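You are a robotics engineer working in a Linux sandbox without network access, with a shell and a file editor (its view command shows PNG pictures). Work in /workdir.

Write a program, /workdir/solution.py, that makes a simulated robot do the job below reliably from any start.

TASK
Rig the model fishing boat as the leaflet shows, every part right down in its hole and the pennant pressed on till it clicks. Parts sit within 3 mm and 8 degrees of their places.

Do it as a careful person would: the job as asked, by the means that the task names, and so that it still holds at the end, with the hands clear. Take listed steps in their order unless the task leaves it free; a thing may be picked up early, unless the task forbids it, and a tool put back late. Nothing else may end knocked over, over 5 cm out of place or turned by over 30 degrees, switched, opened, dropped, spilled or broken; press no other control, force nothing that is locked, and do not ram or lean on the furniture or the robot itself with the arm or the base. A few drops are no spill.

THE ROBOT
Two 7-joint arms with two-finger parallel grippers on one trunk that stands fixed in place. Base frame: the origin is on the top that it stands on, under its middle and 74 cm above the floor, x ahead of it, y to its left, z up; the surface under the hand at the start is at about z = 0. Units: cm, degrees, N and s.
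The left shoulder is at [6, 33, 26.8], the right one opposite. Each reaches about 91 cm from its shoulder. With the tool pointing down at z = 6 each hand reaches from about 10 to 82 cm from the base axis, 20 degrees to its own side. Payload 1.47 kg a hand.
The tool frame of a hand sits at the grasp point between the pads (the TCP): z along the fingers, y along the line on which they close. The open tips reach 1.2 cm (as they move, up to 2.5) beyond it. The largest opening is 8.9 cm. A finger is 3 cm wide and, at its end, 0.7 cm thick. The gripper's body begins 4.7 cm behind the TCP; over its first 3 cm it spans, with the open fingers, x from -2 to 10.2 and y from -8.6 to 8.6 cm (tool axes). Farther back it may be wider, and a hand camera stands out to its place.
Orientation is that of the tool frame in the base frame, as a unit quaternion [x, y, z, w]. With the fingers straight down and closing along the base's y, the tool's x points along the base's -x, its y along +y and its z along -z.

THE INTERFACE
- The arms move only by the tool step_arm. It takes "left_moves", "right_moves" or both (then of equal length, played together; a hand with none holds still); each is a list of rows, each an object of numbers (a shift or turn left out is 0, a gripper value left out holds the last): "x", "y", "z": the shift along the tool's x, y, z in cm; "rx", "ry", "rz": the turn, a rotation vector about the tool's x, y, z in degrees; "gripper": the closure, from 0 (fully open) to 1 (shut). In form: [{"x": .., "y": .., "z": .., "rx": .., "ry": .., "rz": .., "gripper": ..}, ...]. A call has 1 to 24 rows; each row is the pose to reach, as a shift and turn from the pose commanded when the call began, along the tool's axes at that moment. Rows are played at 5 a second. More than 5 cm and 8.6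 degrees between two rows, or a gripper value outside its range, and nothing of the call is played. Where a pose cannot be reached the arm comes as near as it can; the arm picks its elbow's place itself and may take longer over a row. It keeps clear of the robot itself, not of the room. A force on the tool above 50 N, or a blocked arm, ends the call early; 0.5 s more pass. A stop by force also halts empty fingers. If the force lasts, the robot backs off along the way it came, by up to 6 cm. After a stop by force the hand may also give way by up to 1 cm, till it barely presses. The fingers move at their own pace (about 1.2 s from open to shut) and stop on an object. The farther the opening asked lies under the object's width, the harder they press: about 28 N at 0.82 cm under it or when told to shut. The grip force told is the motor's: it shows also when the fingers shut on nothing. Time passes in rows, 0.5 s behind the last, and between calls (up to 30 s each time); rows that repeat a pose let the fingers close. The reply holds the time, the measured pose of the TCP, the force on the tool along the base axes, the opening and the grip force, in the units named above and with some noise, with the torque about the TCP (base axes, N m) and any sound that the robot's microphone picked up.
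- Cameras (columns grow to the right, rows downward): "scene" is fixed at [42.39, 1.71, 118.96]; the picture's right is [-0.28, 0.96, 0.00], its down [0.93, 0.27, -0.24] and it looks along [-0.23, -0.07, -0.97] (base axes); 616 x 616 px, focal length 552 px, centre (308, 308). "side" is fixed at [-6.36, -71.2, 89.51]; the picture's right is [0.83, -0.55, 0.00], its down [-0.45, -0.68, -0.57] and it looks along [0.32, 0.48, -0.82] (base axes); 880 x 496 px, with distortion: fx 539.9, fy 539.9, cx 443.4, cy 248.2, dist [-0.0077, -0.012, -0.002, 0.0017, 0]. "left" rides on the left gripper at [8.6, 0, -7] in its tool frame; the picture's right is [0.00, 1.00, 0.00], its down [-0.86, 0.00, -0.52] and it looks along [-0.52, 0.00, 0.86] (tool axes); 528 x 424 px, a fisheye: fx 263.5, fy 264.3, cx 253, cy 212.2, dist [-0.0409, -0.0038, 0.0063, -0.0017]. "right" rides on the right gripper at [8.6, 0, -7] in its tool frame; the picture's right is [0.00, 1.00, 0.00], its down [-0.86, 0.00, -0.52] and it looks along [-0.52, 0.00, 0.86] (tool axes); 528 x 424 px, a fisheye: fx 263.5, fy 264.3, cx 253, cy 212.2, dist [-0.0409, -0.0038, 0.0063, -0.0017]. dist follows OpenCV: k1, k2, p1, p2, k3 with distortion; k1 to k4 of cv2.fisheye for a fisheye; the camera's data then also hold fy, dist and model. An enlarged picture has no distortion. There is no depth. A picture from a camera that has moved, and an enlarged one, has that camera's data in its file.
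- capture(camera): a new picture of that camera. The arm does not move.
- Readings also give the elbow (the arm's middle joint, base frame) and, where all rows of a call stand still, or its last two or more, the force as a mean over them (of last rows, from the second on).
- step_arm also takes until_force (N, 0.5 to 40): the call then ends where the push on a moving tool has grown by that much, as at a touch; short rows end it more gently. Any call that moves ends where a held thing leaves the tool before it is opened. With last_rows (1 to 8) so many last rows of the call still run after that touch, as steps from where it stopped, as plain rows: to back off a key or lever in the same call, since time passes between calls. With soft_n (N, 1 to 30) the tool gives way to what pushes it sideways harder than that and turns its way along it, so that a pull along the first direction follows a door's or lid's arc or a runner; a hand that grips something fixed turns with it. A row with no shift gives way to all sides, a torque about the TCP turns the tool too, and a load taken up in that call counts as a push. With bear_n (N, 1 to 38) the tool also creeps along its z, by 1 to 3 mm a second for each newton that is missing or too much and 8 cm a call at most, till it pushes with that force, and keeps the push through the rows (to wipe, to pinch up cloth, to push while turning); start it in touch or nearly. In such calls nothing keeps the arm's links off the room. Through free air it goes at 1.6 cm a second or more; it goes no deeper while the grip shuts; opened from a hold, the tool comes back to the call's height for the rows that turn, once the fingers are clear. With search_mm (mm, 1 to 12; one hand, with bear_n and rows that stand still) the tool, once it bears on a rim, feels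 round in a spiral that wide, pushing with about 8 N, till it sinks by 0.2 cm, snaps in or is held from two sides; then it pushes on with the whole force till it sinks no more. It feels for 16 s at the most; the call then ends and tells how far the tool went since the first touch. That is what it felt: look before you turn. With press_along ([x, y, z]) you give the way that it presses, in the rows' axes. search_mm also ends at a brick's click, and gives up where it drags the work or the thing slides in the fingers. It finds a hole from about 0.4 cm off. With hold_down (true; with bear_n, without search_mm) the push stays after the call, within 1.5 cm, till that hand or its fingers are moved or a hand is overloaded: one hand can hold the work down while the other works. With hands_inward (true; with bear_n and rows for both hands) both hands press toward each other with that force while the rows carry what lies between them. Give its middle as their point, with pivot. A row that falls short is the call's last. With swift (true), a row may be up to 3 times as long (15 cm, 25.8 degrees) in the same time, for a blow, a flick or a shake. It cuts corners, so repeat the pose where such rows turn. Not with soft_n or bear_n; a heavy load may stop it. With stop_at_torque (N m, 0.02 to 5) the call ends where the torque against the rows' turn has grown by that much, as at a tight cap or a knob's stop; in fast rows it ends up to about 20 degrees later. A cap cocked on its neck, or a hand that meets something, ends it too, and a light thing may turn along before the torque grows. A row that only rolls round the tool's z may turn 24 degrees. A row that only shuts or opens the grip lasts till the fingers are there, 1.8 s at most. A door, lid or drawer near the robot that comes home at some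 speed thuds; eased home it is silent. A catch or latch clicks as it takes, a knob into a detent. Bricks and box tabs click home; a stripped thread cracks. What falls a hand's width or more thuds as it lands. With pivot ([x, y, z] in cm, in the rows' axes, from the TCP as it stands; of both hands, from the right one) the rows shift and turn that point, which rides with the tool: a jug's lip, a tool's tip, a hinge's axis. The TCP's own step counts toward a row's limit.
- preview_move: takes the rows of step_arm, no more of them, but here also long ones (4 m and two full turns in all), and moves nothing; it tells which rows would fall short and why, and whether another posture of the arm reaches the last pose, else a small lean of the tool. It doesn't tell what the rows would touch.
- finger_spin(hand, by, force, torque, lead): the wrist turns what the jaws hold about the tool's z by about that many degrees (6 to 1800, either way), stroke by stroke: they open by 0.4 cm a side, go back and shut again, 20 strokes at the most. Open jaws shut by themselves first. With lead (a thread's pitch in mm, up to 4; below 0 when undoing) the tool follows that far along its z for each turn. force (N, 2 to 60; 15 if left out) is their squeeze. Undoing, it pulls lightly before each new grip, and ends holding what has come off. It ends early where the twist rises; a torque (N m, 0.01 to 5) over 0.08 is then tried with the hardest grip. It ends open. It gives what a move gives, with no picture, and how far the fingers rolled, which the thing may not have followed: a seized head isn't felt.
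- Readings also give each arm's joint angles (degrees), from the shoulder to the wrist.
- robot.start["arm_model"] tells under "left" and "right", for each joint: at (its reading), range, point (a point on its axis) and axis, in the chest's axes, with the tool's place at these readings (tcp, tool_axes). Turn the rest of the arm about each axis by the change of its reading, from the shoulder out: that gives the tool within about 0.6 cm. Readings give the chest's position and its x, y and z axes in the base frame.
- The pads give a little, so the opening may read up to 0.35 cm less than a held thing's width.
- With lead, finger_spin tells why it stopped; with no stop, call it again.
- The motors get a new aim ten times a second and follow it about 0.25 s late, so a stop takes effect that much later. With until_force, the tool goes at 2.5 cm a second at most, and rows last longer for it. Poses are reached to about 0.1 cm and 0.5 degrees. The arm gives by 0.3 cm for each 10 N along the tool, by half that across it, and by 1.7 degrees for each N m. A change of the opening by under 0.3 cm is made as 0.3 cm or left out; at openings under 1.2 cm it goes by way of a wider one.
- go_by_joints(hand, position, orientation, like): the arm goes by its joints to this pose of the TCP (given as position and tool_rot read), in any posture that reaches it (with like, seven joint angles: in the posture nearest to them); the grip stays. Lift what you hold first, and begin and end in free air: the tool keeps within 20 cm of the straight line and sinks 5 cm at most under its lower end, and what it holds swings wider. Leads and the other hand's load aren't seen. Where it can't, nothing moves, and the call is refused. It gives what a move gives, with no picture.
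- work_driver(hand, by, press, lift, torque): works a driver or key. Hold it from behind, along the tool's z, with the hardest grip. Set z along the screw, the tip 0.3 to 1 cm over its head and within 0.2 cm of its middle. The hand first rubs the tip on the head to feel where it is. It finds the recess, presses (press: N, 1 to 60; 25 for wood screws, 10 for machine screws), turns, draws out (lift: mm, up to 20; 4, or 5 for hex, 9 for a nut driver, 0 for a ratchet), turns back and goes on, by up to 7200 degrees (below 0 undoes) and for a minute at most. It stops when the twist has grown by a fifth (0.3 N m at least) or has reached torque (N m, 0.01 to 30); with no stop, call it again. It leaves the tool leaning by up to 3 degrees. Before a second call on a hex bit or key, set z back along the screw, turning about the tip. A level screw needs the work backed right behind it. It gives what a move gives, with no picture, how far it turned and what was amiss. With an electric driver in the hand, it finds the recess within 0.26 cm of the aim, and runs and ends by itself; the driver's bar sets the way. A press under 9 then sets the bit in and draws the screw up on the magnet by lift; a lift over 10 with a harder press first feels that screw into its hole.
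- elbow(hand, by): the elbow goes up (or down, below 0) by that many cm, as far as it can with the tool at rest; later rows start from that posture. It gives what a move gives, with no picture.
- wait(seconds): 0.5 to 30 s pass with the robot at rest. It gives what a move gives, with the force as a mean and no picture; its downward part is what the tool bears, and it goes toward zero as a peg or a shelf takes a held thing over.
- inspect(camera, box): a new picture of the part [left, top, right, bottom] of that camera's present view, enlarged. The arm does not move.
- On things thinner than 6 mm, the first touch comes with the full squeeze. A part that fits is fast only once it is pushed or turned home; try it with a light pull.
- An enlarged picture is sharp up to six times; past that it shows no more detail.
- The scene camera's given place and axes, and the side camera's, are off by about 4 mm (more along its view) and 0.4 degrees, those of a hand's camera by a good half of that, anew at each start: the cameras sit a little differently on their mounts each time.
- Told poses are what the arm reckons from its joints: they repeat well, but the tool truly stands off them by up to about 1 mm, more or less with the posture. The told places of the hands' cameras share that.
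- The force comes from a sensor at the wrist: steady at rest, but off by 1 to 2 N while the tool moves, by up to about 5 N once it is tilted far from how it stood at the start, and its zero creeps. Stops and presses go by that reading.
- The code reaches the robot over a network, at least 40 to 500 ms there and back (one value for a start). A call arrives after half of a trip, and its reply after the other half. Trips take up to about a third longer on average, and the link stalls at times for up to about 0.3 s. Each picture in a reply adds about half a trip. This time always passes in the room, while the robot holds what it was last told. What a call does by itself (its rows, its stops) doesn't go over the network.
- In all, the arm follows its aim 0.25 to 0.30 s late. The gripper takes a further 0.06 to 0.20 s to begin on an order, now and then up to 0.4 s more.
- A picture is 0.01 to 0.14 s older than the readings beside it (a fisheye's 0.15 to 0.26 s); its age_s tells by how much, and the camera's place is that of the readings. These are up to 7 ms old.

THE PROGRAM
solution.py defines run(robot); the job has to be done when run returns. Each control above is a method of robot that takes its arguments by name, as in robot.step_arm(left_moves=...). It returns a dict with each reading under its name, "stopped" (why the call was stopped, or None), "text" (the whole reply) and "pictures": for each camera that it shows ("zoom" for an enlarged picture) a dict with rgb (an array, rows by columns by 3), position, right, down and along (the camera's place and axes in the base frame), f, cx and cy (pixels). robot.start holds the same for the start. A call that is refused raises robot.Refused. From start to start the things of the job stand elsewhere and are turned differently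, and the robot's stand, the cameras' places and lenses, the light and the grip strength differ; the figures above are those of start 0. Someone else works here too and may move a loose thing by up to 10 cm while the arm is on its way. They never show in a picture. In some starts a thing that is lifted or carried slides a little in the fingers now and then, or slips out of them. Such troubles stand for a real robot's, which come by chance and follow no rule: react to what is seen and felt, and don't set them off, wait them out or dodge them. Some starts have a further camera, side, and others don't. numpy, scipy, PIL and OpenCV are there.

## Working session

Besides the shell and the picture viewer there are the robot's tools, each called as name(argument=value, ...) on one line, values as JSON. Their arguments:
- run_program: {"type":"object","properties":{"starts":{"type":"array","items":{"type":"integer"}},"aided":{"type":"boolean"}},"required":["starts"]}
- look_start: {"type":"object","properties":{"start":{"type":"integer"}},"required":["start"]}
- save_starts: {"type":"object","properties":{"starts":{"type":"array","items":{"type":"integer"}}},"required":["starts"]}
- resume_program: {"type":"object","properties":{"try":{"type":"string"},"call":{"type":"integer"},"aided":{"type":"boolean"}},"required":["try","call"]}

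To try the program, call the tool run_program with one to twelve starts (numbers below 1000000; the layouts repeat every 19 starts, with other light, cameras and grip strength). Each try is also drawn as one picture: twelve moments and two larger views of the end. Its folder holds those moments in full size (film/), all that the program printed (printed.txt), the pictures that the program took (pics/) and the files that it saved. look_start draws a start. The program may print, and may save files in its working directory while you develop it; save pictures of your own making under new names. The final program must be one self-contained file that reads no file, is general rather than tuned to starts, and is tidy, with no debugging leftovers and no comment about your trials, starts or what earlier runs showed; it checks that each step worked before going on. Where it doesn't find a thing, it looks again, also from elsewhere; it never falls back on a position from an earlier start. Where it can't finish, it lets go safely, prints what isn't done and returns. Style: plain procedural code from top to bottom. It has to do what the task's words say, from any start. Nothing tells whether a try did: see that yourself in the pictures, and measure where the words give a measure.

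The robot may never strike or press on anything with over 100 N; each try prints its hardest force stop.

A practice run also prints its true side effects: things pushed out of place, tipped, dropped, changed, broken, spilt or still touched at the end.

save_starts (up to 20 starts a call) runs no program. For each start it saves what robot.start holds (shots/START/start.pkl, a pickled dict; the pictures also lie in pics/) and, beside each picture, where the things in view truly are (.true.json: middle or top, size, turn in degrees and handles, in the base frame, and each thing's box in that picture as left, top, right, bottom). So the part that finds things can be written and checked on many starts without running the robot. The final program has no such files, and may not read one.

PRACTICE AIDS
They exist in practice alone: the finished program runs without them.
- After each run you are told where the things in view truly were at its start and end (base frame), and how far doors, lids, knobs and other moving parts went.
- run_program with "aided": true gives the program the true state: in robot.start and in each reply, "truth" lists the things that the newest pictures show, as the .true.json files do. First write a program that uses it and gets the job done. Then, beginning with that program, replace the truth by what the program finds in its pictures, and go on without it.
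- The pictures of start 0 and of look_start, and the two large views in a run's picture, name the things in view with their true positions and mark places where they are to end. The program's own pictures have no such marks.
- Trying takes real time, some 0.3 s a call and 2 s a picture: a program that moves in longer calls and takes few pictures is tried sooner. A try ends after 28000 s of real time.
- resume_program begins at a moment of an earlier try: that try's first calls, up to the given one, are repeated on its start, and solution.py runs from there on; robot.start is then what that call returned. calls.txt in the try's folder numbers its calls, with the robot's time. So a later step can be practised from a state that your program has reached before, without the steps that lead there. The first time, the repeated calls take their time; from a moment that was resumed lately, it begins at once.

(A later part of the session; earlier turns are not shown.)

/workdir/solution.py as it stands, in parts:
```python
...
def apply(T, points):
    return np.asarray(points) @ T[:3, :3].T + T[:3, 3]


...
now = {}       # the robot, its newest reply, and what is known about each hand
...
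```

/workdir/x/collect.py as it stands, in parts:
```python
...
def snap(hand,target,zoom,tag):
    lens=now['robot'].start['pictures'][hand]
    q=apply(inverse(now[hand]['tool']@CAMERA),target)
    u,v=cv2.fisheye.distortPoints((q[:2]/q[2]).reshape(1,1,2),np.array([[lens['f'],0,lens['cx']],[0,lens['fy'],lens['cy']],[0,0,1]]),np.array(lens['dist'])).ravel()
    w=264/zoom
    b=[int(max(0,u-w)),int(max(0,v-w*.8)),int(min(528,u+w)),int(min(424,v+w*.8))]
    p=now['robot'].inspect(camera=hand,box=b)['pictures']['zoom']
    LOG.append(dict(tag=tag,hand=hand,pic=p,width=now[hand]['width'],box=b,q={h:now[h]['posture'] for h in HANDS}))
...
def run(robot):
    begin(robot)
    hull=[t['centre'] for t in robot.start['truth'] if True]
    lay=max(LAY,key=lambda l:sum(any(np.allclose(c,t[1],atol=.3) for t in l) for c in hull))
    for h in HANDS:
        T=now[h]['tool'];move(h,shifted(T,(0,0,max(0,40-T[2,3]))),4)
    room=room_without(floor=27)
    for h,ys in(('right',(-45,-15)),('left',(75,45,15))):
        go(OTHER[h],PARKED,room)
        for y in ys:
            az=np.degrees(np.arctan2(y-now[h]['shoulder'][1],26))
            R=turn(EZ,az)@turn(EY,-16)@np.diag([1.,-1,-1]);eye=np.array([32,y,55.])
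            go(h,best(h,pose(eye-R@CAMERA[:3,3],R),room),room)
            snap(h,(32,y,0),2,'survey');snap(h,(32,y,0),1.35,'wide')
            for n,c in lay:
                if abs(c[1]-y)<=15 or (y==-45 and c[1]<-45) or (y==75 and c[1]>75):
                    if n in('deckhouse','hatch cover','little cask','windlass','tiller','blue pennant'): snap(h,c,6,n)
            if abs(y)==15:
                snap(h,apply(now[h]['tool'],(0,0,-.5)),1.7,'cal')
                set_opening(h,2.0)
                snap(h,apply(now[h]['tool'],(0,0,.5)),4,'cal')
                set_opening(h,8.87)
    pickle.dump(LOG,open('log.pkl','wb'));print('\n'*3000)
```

View /workdir/v/a.png

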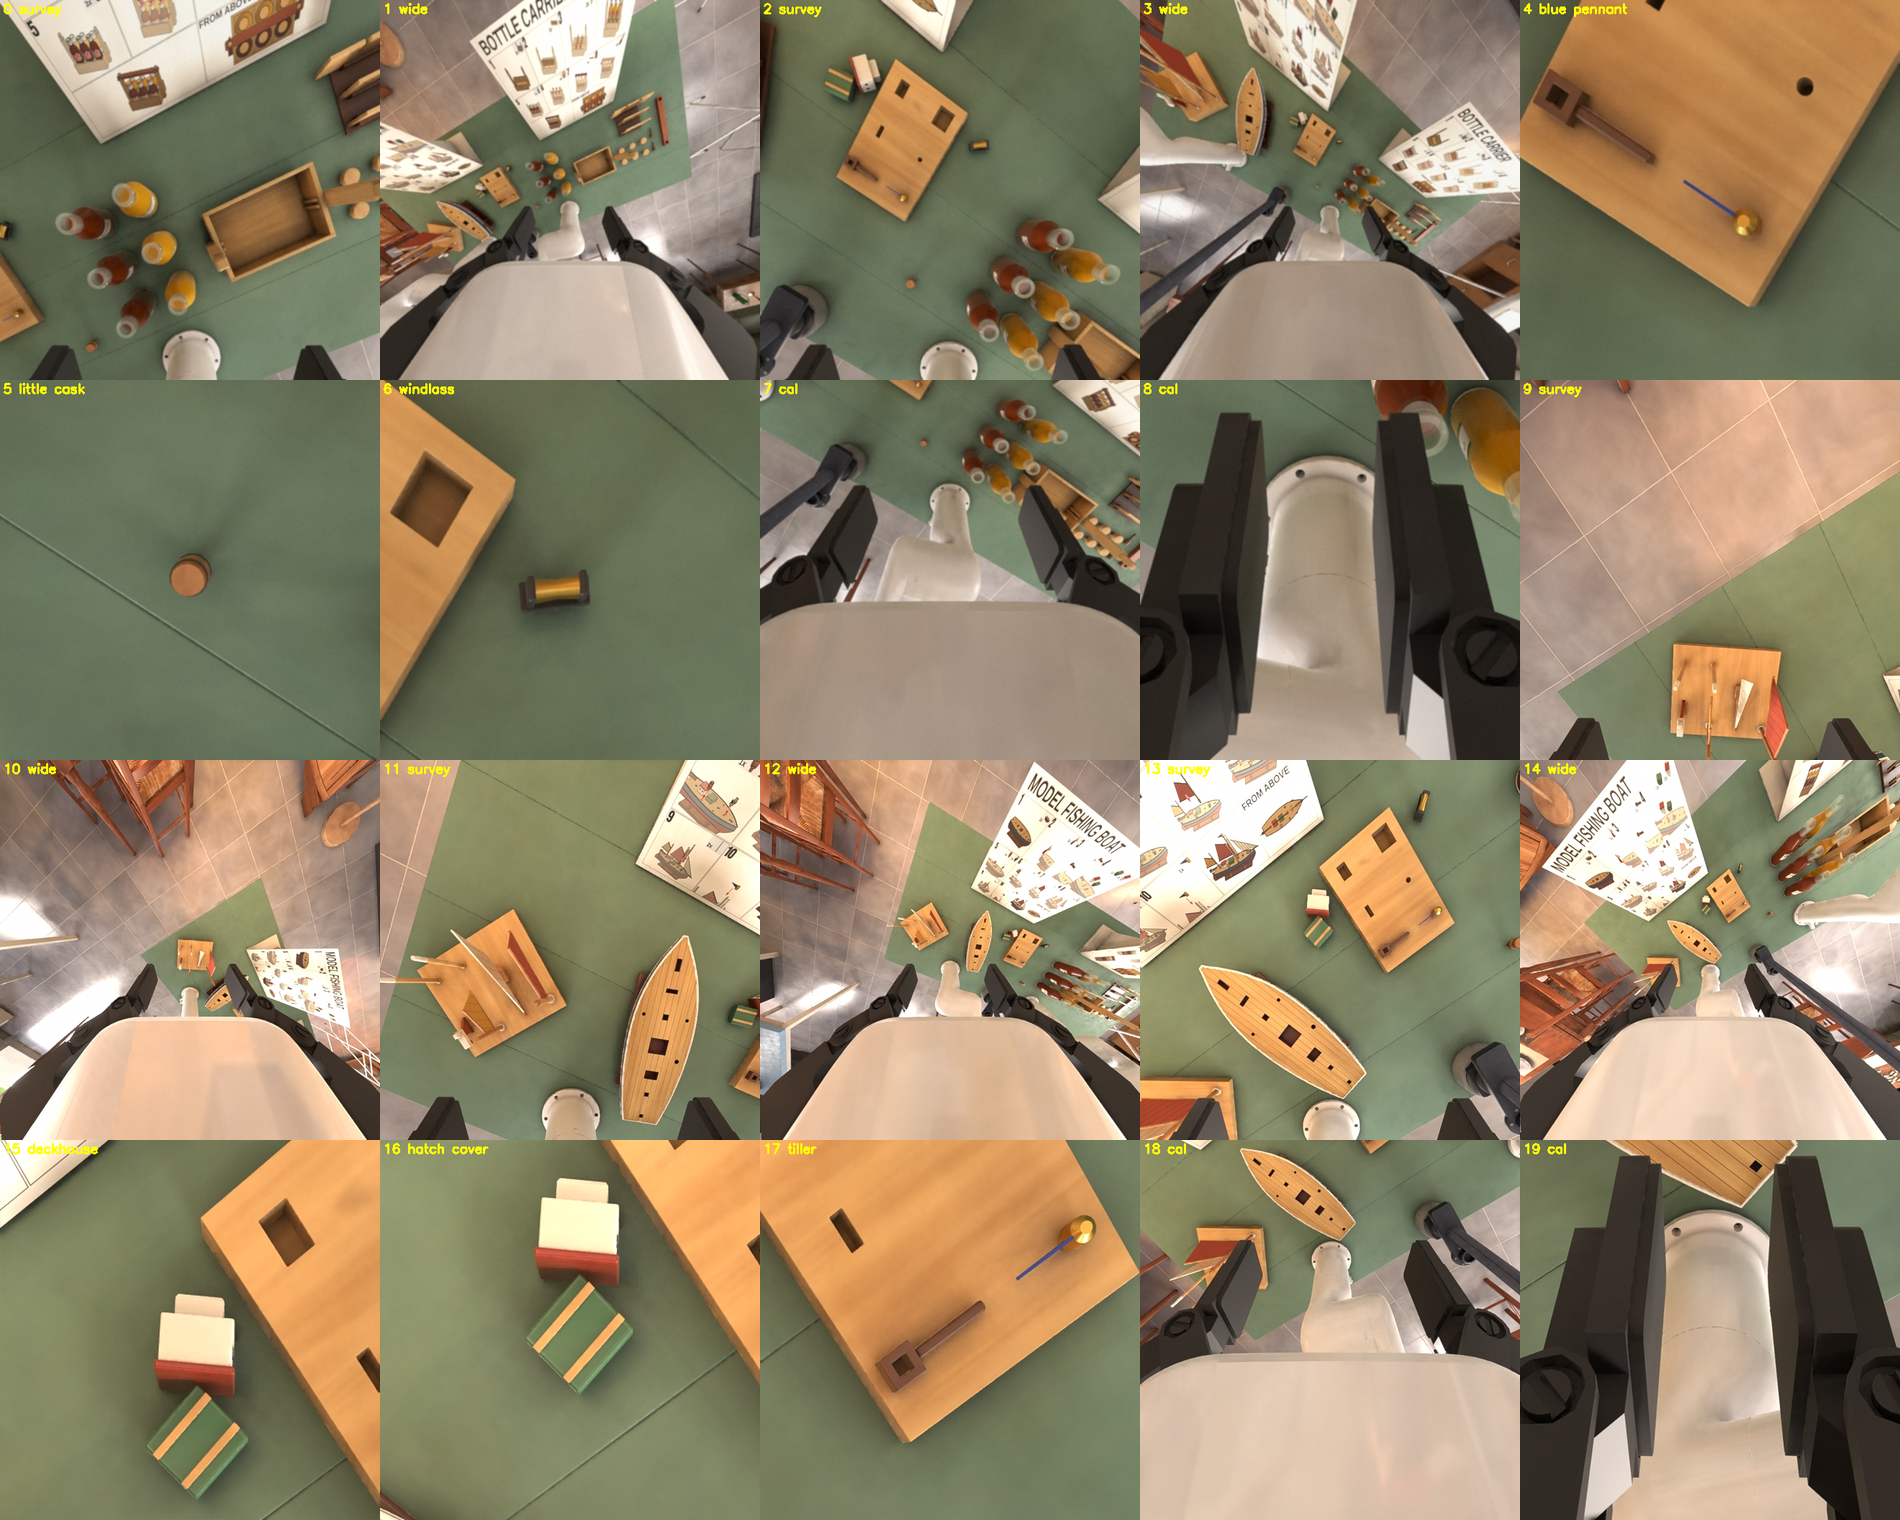

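View /workdir/runs/008_start20/film.png

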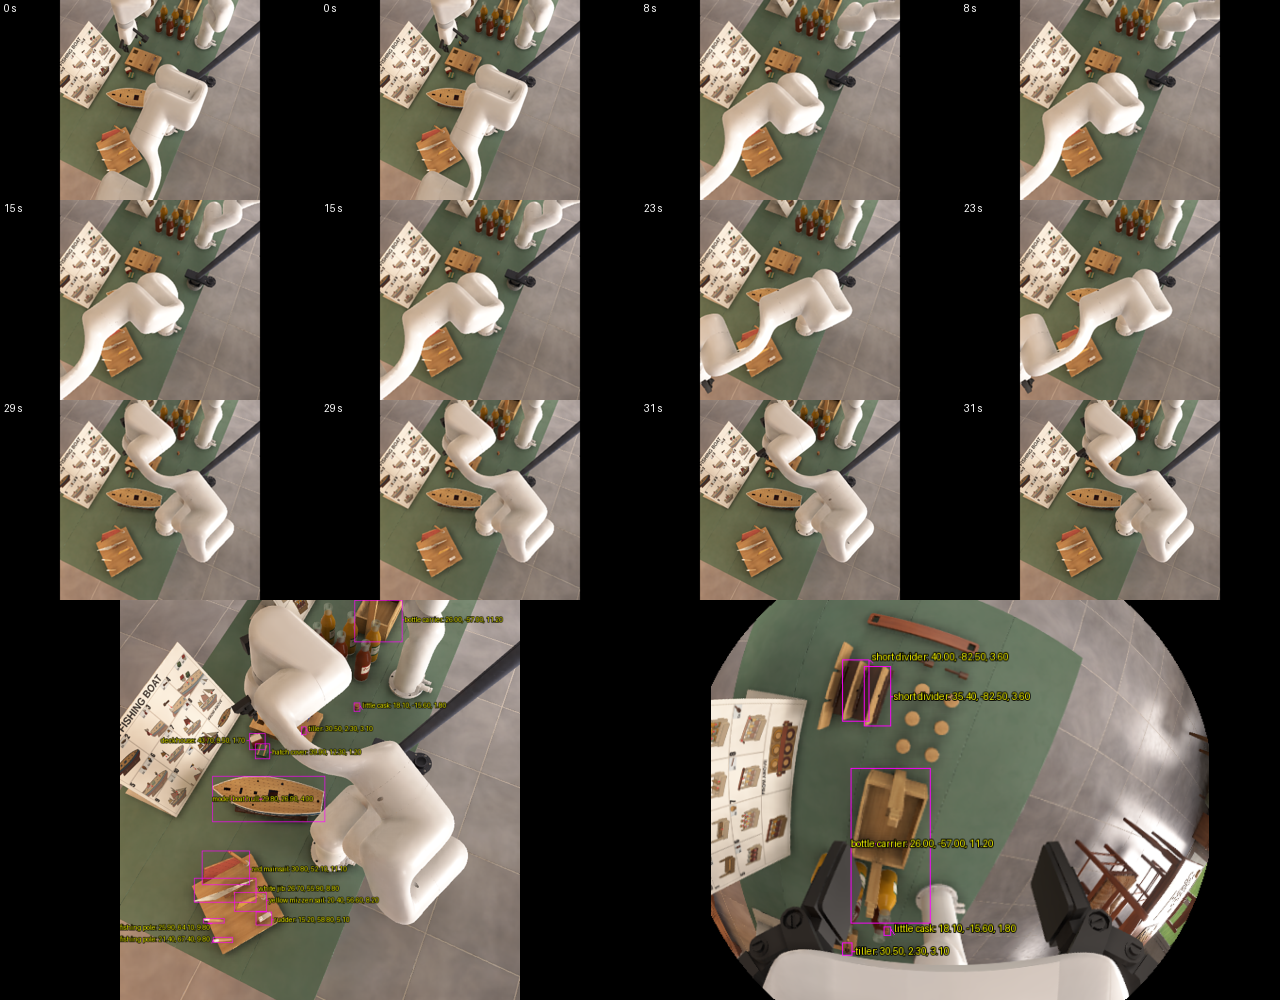

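```bash
cd /workdir && python3 - <<'E'
for f in('x/collect.py','solution.py'):
    s=open(f).read()
    s=s.replace(";snap(h,(32,y,0),1.35,'wide')","")
    s=s.replace("snap(h,apply(now[h]['tool'],(0,0,-.5)),1.7,'cal')","for sg in(-1,1): snap(h,apply(now[h]['tool'],(0.3,sg*5,-.5)),4,'cal')")
    open(f,'w').write(s)
E
```

```text
(no output)
```

run_program(starts=[21,22,23,24,25,26,27,28,29], aided=true)

```text
start 21: the program ran to its end; ended at 39 s after 32 calls; force stops 0; side effects: none; picture: runs/009_start21/film.png
truly, at the start (base frame, cm): model boat hull middle [23.7, -11.1, 4.0], turned 117.0 degrees; red mainsail middle [35.7, 22.7, 11.1], turned -87.0 degrees; white jib middle [30.2, 23.0, 8.8], turned -87.0 degrees; yellow mizzen sail middle [24.9, 19.6, 8.2], turned -87.0 degrees; fishing pole middle [18.9, 28.6, 9.8], turned -87.0 degrees; fishing pole middle [24.4, 28.9, 9.8], turned -87.0 degrees; deckhouse middle [30.3, -36.2, 1.9], turned -170.0 degrees; hatch cover middle [42.9, -29.3, 1.2], turned -129.0 degrees; windlass middle [28.8, -58.5, 1.6], turned -75.0 degrees; little cask middle [46.9, -53.0, 1.8], turned -158.0 degrees; rudder middle [19.5, 18.1, 5.1], turned -87.0 degrees; tiller middle [23.7, -47.5, 3.1], turned -83.0 degrees; blue pennant middle [24.6, -54.5, 3.4], turned -83.0 degrees; leaflet middle [63.1, -11.7, 13.3], turned -90.0 degrees; brown gift bottle middle [39.0, -64.5, 8.3], turned -76.0 degrees; brown gift bottle middle [30.5, -64.5, 8.3], turned -88.0 degrees
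truly, at the end (base frame, cm): model boat hull middle [23.7, -11.1, 4.0], turned 117.0 degrees; red mainsail middle [35.7, 22.7, 11.1], turned -87.0 degrees; white jib middle [30.2, 23.0, 8.8], turned -87.0 degrees; yellow mizzen sail middle [24.9, 19.6, 8.2], turned -87.0 degrees; fishing pole middle [18.9, 28.6, 9.8], turned -87.0 degrees; fishing pole middle [24.4, 28.9, 9.8], turned -87.0 degrees; deckhouse middle [30.3, -36.2, 1.9], turned -170.0 degrees; hatch cover middle [42.9, -29.3, 1.2], turned -129.0 degrees; windlass middle [28.8, -58.5, 1.6], turned -75.0 degrees; little cask middle [46.9, -53.0, 1.8], turned -158.0 degrees; rudder middle [19.5, 18.1, 5.1], turned -87.0 degrees; tiller middle [23.7, -47.5, 3.1], turned -83.0 degrees; blue pennant middle [24.6, -54.5, 3.4], turned -83.0 degrees; yellow gift bottle middle [22.0, -73.3, 8.3], turned -100.0 degrees; yellow gift bottle middle [30.5, -73.3, 8.3], turned -88.0 degrees; brown gift bottle middle [22.0, -64.5, 8.3], turned -100.0 degrees

start 22: the program ran to its end; ended at 36 s after 32 calls; force stops 0; side effects: none; picture: runs/009_start22/film.png
truly, at the start (base frame, cm): model boat hull middle [16.4, 2.5, 4.0], turned -74.0 degrees; red mainsail middle [47.1, 36.6, 11.1], turned -89.0 degrees; white jib middle [41.6, 37.1, 8.8], turned -89.0 degrees; yellow mizzen sail middle [36.1, 34.0, 8.2], turned -89.0 degrees; fishing pole middle [30.5, 43.1, 9.8], turned -89.0 degrees; fishing pole middle [36.0, 43.2, 9.8], turned -89.0 degrees; deckhouse middle [43.1, 2.1, 1.9], turned 58.0 degrees; hatch cover middle [34.0, -9.1, 1.2], turned -126.0 degrees; windlass middle [18.2, -26.1, 1.6], turned 168.0 degrees; little cask middle [31.3, -22.7, 1.8], turned 124.0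 degrees; rudder middle [30.7, 32.6, 5.1], turned -89.0 degrees; tiller middle [26.6, -30.7, 3.1], turned -88.0 degrees; blue pennant middle [26.7, -37.7, 3.4], turned -88.0 degrees; fittings rack middle [33.6, -34.0, 1.7], turned -88.0 degrees; brown gift bottle middle [39.0, -49.5, 8.3], turned -76.0 degrees; brown gift bottle middle [30.5, -49.5, 8.3], turned -88.0 degrees
truly, at the end (base frame, cm): model boat hull middle [16.4, 2.5, 4.0], turned -74.0 degrees; red mainsail middle [47.1, 36.6, 11.1], turned -89.0 degrees; white jib middle [41.6, 37.1, 8.8], turned -89.0 degrees; yellow mizzen sail middle [36.1, 34.0, 8.2], turned -89.0 degrees; fishing pole middle [30.5, 43.1, 9.8], turned -89.0 degrees; fishing pole middle [36.0, 43.2, 9.8], turned -89.0 degrees; deckhouse middle [43.1, 2.1, 1.9], turned 58.0 degrees; hatch cover middle [34.0, -9.1, 1.2], turned -126.0 degrees; windlass middle [18.2, -26.1, 1.6], turned 168.0 degrees; little cask middle [31.3, -22.7, 1.8], turned 124.0 degrees; rudder middle [30.7, 32.6, 5.1], turned -89.0 degrees; tiller middle [26.6, -30.7, 3.1], turned -88.0 degrees; blue pennant middle [26.7, -37.7, 3.4], turned -88.0 degrees; bottle carrier middle [26.0, -77.0, 11.2], turned -90.0 degrees; yellow gift bottle middle [22.0, -58.3, 8.3], turned -100.0 degrees; yellow gift bottle middle [30.5, -58.3, 8.3], turned -88.0 degrees

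start 23: the program ran to its end; ended at 34 s after 32 calls; force stops 0; side effects: none; picture: runs/009_start23/film.png
truly, at the start (base frame, cm): model boat hull middle [31.3, 1.4, 4.0], turned 95.0 degrees; red mainsail middle [37.7, 30.3, 11.1], turned -124.0 degrees; white jib middle [33.5, 34.0, 8.8], turned -124.0 degrees; yellow mizzen sail middle [27.2, 34.6, 8.2], turned -124.0 degrees; fishing pole middle [27.9, 45.3, 9.8], turned -124.0 degrees; fishing pole middle [32.5, 42.2, 9.8], turned -124.0 degrees; deckhouse middle [40.3, -18.7, 1.9], turned 13.0 degrees; hatch cover middle [49.5, -28.1, 1.2], turned -20.0 degrees; windlass middle [18.4, -38.8, 1.6], turned -35.0 degrees; little cask middle [47.3, -42.9, 1.8], turned 36.0 degrees; rudder middle [21.9, 36.6, 5.1], turned -124.0 degrees; tiller middle [26.5, -29.3, 3.1], turned -86.0 degrees; blue pennant middle [27.0, -36.3, 3.4], turned -86.0 degrees; fittings rack middle [33.7, -32.3, 1.7], turned -86.0 degrees; brown gift bottle middle [30.5, -49.5, 8.3], turned -88.0 degrees; brown gift bottle middle [39.0, -49.5, 8.3], turned -76.0 degrees
truly, at the end (base frame, cm): model boat hull middle [31.3, 1.4, 4.0], turned 95.0 degrees; red mainsail middle [37.7, 30.3, 11.1], turned -124.0 degrees; white jib middle [33.5, 34.0, 8.8], turned -124.0 degrees; yellow mizzen sail middle [27.2, 34.6, 8.2], turned -124.0 degrees; fishing pole middle [27.9, 45.3, 9.8], turned -124.0 degrees; fishing pole middle [32.5, 42.2, 9.8], turned -124.0 degrees; deckhouse middle [40.3, -18.7, 1.9], turned 13.0 degrees; hatch cover middle [49.5, -28.1, 1.2], turned -20.0 degrees; windlass middle [18.4, -38.8, 1.6], turned -35.0 degrees; little cask middle [47.3, -42.9, 1.8], turned 36.0 degrees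; rudder middle [21.9, 36.6, 5.1], turned -124.0 degrees; tiller middle [26.5, -29.3, 3.1], turned -86.0 degrees; blue pennant middle [27.0, -36.3, 3.4], turned -86.0 degrees; bottle carrier middle [26.0, -77.0, 11.2], turned -90.0 degrees; yellow gift bottle middle [22.0, -58.3, 8.3], turned -100.0 degrees; yellow gift bottle middle [30.5, -58.3, 8.3], turned -88.0 degrees

start 24: the program ran to its end; ended at 40 s after 32 calls; force stops 0; side effects: none; picture: runs/009_start24/film.png
truly, at the start (base frame, cm): model boat hull middle [30.7, 4.2, 4.0], turned 121.0 degrees; red mainsail middle [37.6, 45.9, 11.1], turned -68.0 degrees; white jib middle [32.2, 44.5, 8.8], turned -68.0 degrees; yellow mizzen sail middle [28.2, 39.6, 8.2], turned -68.0 degrees; fishing pole middle [19.7, 46.2, 9.8], turned -68.0 degrees; fishing pole middle [24.8, 48.2, 9.8], turned -68.0 degrees; deckhouse middle [42.7, -36.4, 1.7], turned -61.0 degrees; hatch cover middle [15.6, -19.1, 1.2], turned -68.0 degrees; windlass middle [47.6, -12.4, 1.6], turned 153.0 degrees; little cask middle [21.8, -15.1, 1.8], turned -176.0 degrees; rudder middle [23.6, 36.4, 5.1], turned -68.0 degrees; tiller middle [27.5, -19.6, 3.1], turned -92.0 degrees; blue pennant middle [27.3, -26.5, 3.4], turned -92.0 degrees; leaflet middle [62.6, 7.5, 13.3], turned -94.0 degrees; brown gift bottle middle [30.5, -39.5, 8.3], turned -88.0 degrees; brown gift bottle middle [39.0, -39.5, 8.3], turned -76.0 degrees
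truly, at the end (base frame, cm): model boat hull middle [30.7, 4.2, 4.0], turned 121.0 degrees; red mainsail middle [37.6, 45.9, 11.1], turned -68.0 degrees; white jib middle [32.2, 44.5, 8.8], turned -68.0 degrees; yellow mizzen sail middle [28.2, 39.6, 8.2], turned -68.0 degrees; fishing pole middle [19.7, 46.2, 9.8], turned -68.0 degrees; fishing pole middle [24.8, 48.2, 9.8], turned -68.0 degrees; deckhouse middle [42.7, -36.4, 1.7], turned -61.0 degrees; hatch cover middle [15.6, -19.1, 1.2], turned -68.0 degrees; windlass middle [47.6, -12.4, 1.6], turned 153.0 degrees; little cask middle [21.8, -15.1, 1.8], turned -176.0 degrees; rudder middle [23.6, 36.4, 5.1], turned -68.0 degrees; tiller middle [27.5, -19.6, 3.1], turned -92.0 degrees; blue pennant middle [27.3, -26.5, 3.4], turned -92.0 degrees; bottle carrier middle [26.0, -67.0, 11.2], turned -90.0 degrees; short divider middle [35.4, -92.5, 3.6], turned -90.0 degrees

start 25: the program ran to its end; ended at 35 s after 31 calls; force stops 0; side effects: none; picture: runs/009_start25/film.png
truly, at the start (base frame, cm): model boat hull middle [22.7, 54.0, 4.0], turned -159.0 degrees; red mainsail middle [28.7, 78.5, 11.1], turned -86.0 degrees; white jib middle [23.2, 78.8, 8.8], turned -86.0 degrees; yellow mizzen sail middle [17.9, 75.4, 8.2], turned -86.0 degrees; fishing pole middle [11.8, 84.2, 9.8], turned -86.0 degrees; fishing pole middle [17.3, 84.6, 9.8], turned -86.0 degrees; deckhouse middle [26.9, 31.3, 1.9], turned -27.0 degrees; hatch cover middle [16.8, 28.3, 1.2], turned 96.0 degrees; windlass middle [46.3, 5.4, 1.6], turned 34.0 degrees; little cask middle [49.6, 11.8, 1.8], turned 22.0 degrees; rudder middle [12.5, 73.7, 5.1], turned -86.0 degrees; tiller middle [16.9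, 19.2, 3.1], turned -95.0 degrees; blue pennant middle [16.3, 12.2, 3.4], turned -95.0 degrees; sail rack middle [20.2, 78.8, 1.2], turned -86.0 degrees; brown gift bottle middle [39.0, 0.5, 8.3], turned -76.0 degrees; brown gift bottle middle [30.5, 0.5, 8.3], turned -88.0 degrees
truly, at the end (base frame, cm): model boat hull middle [22.7, 54.0, 4.0], turned -159.0 degrees; red mainsail middle [28.7, 78.5, 11.1], turned -86.0 degrees; white jib middle [23.2, 78.8, 8.8], turned -86.0 degrees; yellow mizzen sail middle [17.9, 75.4, 8.2], turned -86.0 degrees; fishing pole middle [11.8, 84.2, 9.8], turned -86.0 degrees; fishing pole middle [17.3, 84.6, 9.8], turned -86.0 degrees; deckhouse middle [26.9, 31.3, 1.9], turned -27.0 degrees; hatch cover middle [16.8, 28.3, 1.2], turned 96.0 degrees; windlass middle [46.3, 5.4, 1.6], turned 34.0 degrees; little cask middle [49.6, 11.8, 1.8], turned 22.0 degrees; rudder middle [12.5, 73.7, 5.1], turned -86.0 degrees; tiller middle [16.9, 19.2, 3.1], turned -95.0 degrees; blue pennant middle [16.3, 12.2, 3.4], turned -95.0 degrees; brown gift bottle middle [30.5, 0.5, 8.3], turned -88.0 degrees; brown gift bottle middle [22.0, 0.5, 8.3], turned -100.0 degrees; fittings rack middle [23.6, 15.1, 1.7], turned -95.0 degrees

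start 26: the program ran to its end; ended at 36 s after 32 calls; force stops 0; side effects: none; picture: runs/009_start26/film.png
truly, at the start (base frame, cm): model boat hull middle [23.9, 11.1, 4.0], turned -147.0 degrees; red mainsail middle [33.6, 40.8, 11.1], turned -122.0 degrees; white jib middle [29.3, 44.3, 8.8], turned -122.0 degrees; yellow mizzen sail middle [23.0, 44.7, 8.2], turned -122.0 degrees; fishing pole middle [23.3, 55.4, 9.8], turned -122.0 degrees; fishing pole middle [28.0, 52.5, 9.8], turned -122.0 degrees; deckhouse middle [32.7, -11.3, 1.9], turned -26.0 degrees; hatch cover middle [47.9, -20.7, 1.2], turned 84.0 degrees; windlass middle [25.1, -12.8, 1.6], turned 49.0 degrees; little cask middle [18.2, -14.9, 1.8], turned -29.0 degrees; rudder middle [17.7, 46.5, 5.1], turned -122.0 degrees; tiller middle [23.2, -23.5, 3.1], turned -82.0 degrees; blue pennant middle [24.2, -30.5, 3.4], turned -82.0 degrees; brown gift bottle middle [39.0, -39.5, 8.3], turned -76.0 degrees; fittings rack middle [30.6, -26.0, 1.7], turned -82.0 degrees; brown gift bottle middle [30.5, -39.5, 8.3], turned -88.0 degrees
truly, at the end (base frame, cm): model boat hull middle [23.9, 11.1, 4.0], turned -147.0 degrees; red mainsail middle [33.6, 40.8, 11.1], turned -122.0 degrees; white jib middle [29.3, 44.3, 8.8], turned -122.0 degrees; yellow mizzen sail middle [23.0, 44.7, 8.2], turned -122.0 degrees; fishing pole middle [23.3, 55.4, 9.8], turned -122.0 degrees; fishing pole middle [28.0, 52.5, 9.8], turned -122.0 degrees; deckhouse middle [32.7, -11.3, 1.9], turned -26.0 degrees; hatch cover middle [47.9, -20.7, 1.2], turned 84.0 degrees; windlass middle [25.1, -12.8, 1.6], turned 49.0 degrees; little cask middle [18.2, -14.9, 1.8], turned -29.0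 degrees; rudder middle [17.7, 46.5, 5.1], turned -122.0 degrees; tiller middle [23.2, -23.5, 3.1], turned -82.0 degrees; blue pennant middle [24.2, -30.5, 3.4], turned -82.0 degrees; bottle carrier middle [26.0, -67.0, 11.2], turned -90.0 degrees

start 27: the program ran to its end; ended at 31 s after 31 calls; force stops 0; side effects: none; picture: runs/009_start27/film.png
truly, at the start (base frame, cm): model boat hull middle [18.3, 13.9, 4.0], turned 2.0 degrees; red mainsail middle [41.7, 50.2, 11.1], turned -77.0 degrees; white jib middle [36.2, 49.6, 8.8], turned -77.0 degrees; yellow mizzen sail middle [31.6, 45.3, 8.2], turned -77.0 degrees; fishing pole middle [24.1, 53.0, 9.8], turned -77.0 degrees; fishing pole middle [29.4, 54.3, 9.8], turned -77.0 degrees; deckhouse middle [18.0, -14.8, 1.9], turned -54.0 degrees; hatch cover middle [50.8, -5.1, 1.2], turned -126.0 degrees; windlass middle [43.0, 8.3, 1.6], turned -14.0 degrees; little cask middle [46.9, 10.9, 1.8], turned -4.0 degrees; rudder middle [26.5, 42.8, 5.1], turned -77.0 degrees; tiller middle [28.4, -12.9, 3.1], turned -86.0 degrees; blue pennant middle [28.8, -19.8, 3.4], turned -86.0 degrees; sail rack middle [33.3, 49.1, 1.2], turned -77.0 degrees; fittings rack middle [35.6, -15.9, 1.7], turned -86.0 degrees; brown gift bottle middle [30.5, -29.5, 8.3], turned -88.0 degrees
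truly, at the end (base frame, cm): model boat hull middle [18.3, 13.9, 4.0], turned 2.0 degrees; red mainsail middle [41.7, 50.2, 11.1], turned -77.0 degrees; white jib middle [36.2, 49.6, 8.8], turned -77.0 degrees; yellow mizzen sail middle [31.6, 45.3, 8.2], turned -77.0 degrees; fishing pole middle [24.1, 53.0, 9.8], turned -77.0 degrees; fishing pole middle [29.4, 54.3, 9.8], turned -77.0 degrees; deckhouse middle [18.0, -14.8, 1.9], turned -54.0 degrees; hatch cover middle [50.8, -5.1, 1.2], turned -126.0 degrees; windlass middle [43.0, 8.3, 1.6], turned -14.0 degrees; little cask middle [46.9, 10.9, 1.8], turned -4.0 degrees; rudder middle [26.5, 42.8, 5.1], turned -77.0 degrees; tiller middle [28.4, -12.9, 3.1], turned -86.0 degrees; blue pennant middle [28.8, -19.8, 3.4], turned -86.0 degrees; short divider middle [35.4, -82.5, 3.6], turned -90.0 degrees; short divider middle [40.0, -82.5, 3.6], turned -90.0 degrees; bottle carrier middle [26.0, -57.0, 11.2], turned -90.0 degrees

start 28: the program ran to its end; ended at 40 s after 32 calls; force stops 0; side effects: none; picture: runs/009_start28/film.png
truly, at the start (base frame, cm): model boat hull middle [26.6, 10.7, 4.0], turned 111.0 degrees; red mainsail middle [44.9, 40.7, 11.1], turned -91.0 degrees; white jib middle [39.4, 41.4, 8.8], turned -91.0 degrees; yellow mizzen sail middle [33.9, 38.4, 8.2], turned -91.0 degrees; fishing pole middle [28.4, 47.7, 9.8], turned -91.0 degrees; fishing pole middle [33.9, 47.7, 9.8], turned -91.0 degrees; deckhouse middle [17.2, -13.4, 1.9], turned 53.0 degrees; hatch cover middle [46.5, -14.8, 1.2], turned 64.0 degrees; windlass middle [38.4, -32.3, 1.6], turned 109.0 degrees; little cask middle [14.7, -23.1, 1.8], turned 88.0 degrees; rudder middle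 [28.3, 37.2, 5.1], turned -91.0 degrees; tiller middle [25.5, -20.1, 3.1], turned -90.0 degrees; blue pennant middle [25.5, -27.0, 3.4], turned -90.0 degrees; fittings rack middle [32.5, -23.5, 1.7], turned -90.0 degrees; brown gift bottle middle [39.0, -39.5, 8.3], turned -76.0 degrees; brown gift bottle middle [30.5, -39.5, 8.3], turned -88.0 degrees
truly, at the end (base frame, cm): model boat hull middle [26.6, 10.7, 4.0], turned 111.0 degrees; red mainsail middle [44.9, 40.7, 11.1], turned -91.0 degrees; white jib middle [39.4, 41.4, 8.8], turned -91.0 degrees; yellow mizzen sail middle [33.9, 38.4, 8.2], turned -91.0 degrees; fishing pole middle [28.4, 47.7, 9.8], turned -91.0 degrees; fishing pole middle [33.9, 47.7, 9.8], turned -91.0 degrees; deckhouse middle [17.2, -13.4, 1.9], turned 53.0 degrees; hatch cover middle [46.5, -14.8, 1.2], turned 64.0 degrees; windlass middle [38.4, -32.3, 1.6], turned 109.0 degrees; little cask middle [14.7, -23.1, 1.8], turned 88.0 degrees; rudder middle [28.3, 37.2, 5.1], turned -91.0 degrees; tiller middle [25.5, -20.1, 3.1], turned -90.0 degrees; blue pennant middle [25.5, -27.0, 3.4], turned -90.0 degrees; bottle carrier middle [26.0, -67.0, 11.2], turned -90.0 degrees; short divider middle [35.4, -92.5, 3.6], turned -90.0 degrees

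start 29: the program ran to its end; ended at 29 s after 31 calls; force stops 0; side effects: none; picture: runs/009_start29/film.png
truly, at the start (base frame, cm): model boat hull middle [18.5, 19.2, 4.0], turned 173.0 degrees; red mainsail middle [35.2, 65.4, 11.1], turned -64.0 degrees; white jib middle [29.9, 63.6, 8.8], turned -64.0 degrees; yellow mizzen sail middle [26.3, 58.5, 8.2], turned -64.0 degrees; fishing pole middle [17.3, 64.4, 9.8], turned -64.0 degrees; fishing pole middle [22.3, 66.8, 9.8], turned -64.0 degrees; deckhouse middle [44.7, 8.7, 1.9], turned -117.0 degrees; hatch cover middle [16.9, 4.2, 1.2], turned -134.0 degrees; windlass middle [25.0, 33.2, 1.6], turned 168.0 degrees; little cask middle [41.1, 18.6, 1.8], turned 53.0 degrees; rudder middle [21.9, 54.9, 5.1], turned -64.0 degrees; tiller middle [33.3, -1.2, 3.1], turned -93.0 degrees; blue pennant middle [32.9, -8.2, 3.4], turned -93.0 degrees; fittings rack middle [40.1, -5.0, 1.7], turned -93.0 degrees; brown gift bottle middle [39.0, -19.5, 8.3], turned -76.0 degrees; brown gift bottle middle [30.5, -19.5, 8.3], turned -88.0 degrees
truly, at the end (base frame, cm): model boat hull middle [18.5, 19.2, 4.0], turned 173.0 degrees; red mainsail middle [35.2, 65.4, 11.1], turned -64.0 degrees; white jib middle [29.9, 63.6, 8.8], turned -64.0 degrees; yellow mizzen sail middle [26.3, 58.5, 8.2], turned -64.0 degrees; fishing pole middle [17.3, 64.4, 9.8], turned -64.0 degrees; fishing pole middle [22.3, 66.8, 9.8], turned -64.0 degrees; deckhouse middle [44.7, 8.7, 1.9], turned -117.0 degrees; hatch cover middle [16.9, 4.2, 1.2], turned -134.0 degrees; windlass middle [25.0, 33.2, 1.6], turned 168.0 degrees; little cask middle [41.1, 18.6, 1.8], turned 53.0 degrees; rudder middle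 [21.9, 54.9, 5.1], turned -64.0 degrees; tiller middle [33.3, -1.2, 3.1], turned -93.0 degrees; blue pennant middle [32.9, -8.2, 3.4], turned -93.0 degrees; short divider middle [35.4, -72.5, 3.6], turned -90.0 degrees; short divider middle [40.0, -72.5, 3.6], turned -90.0 degrees
```

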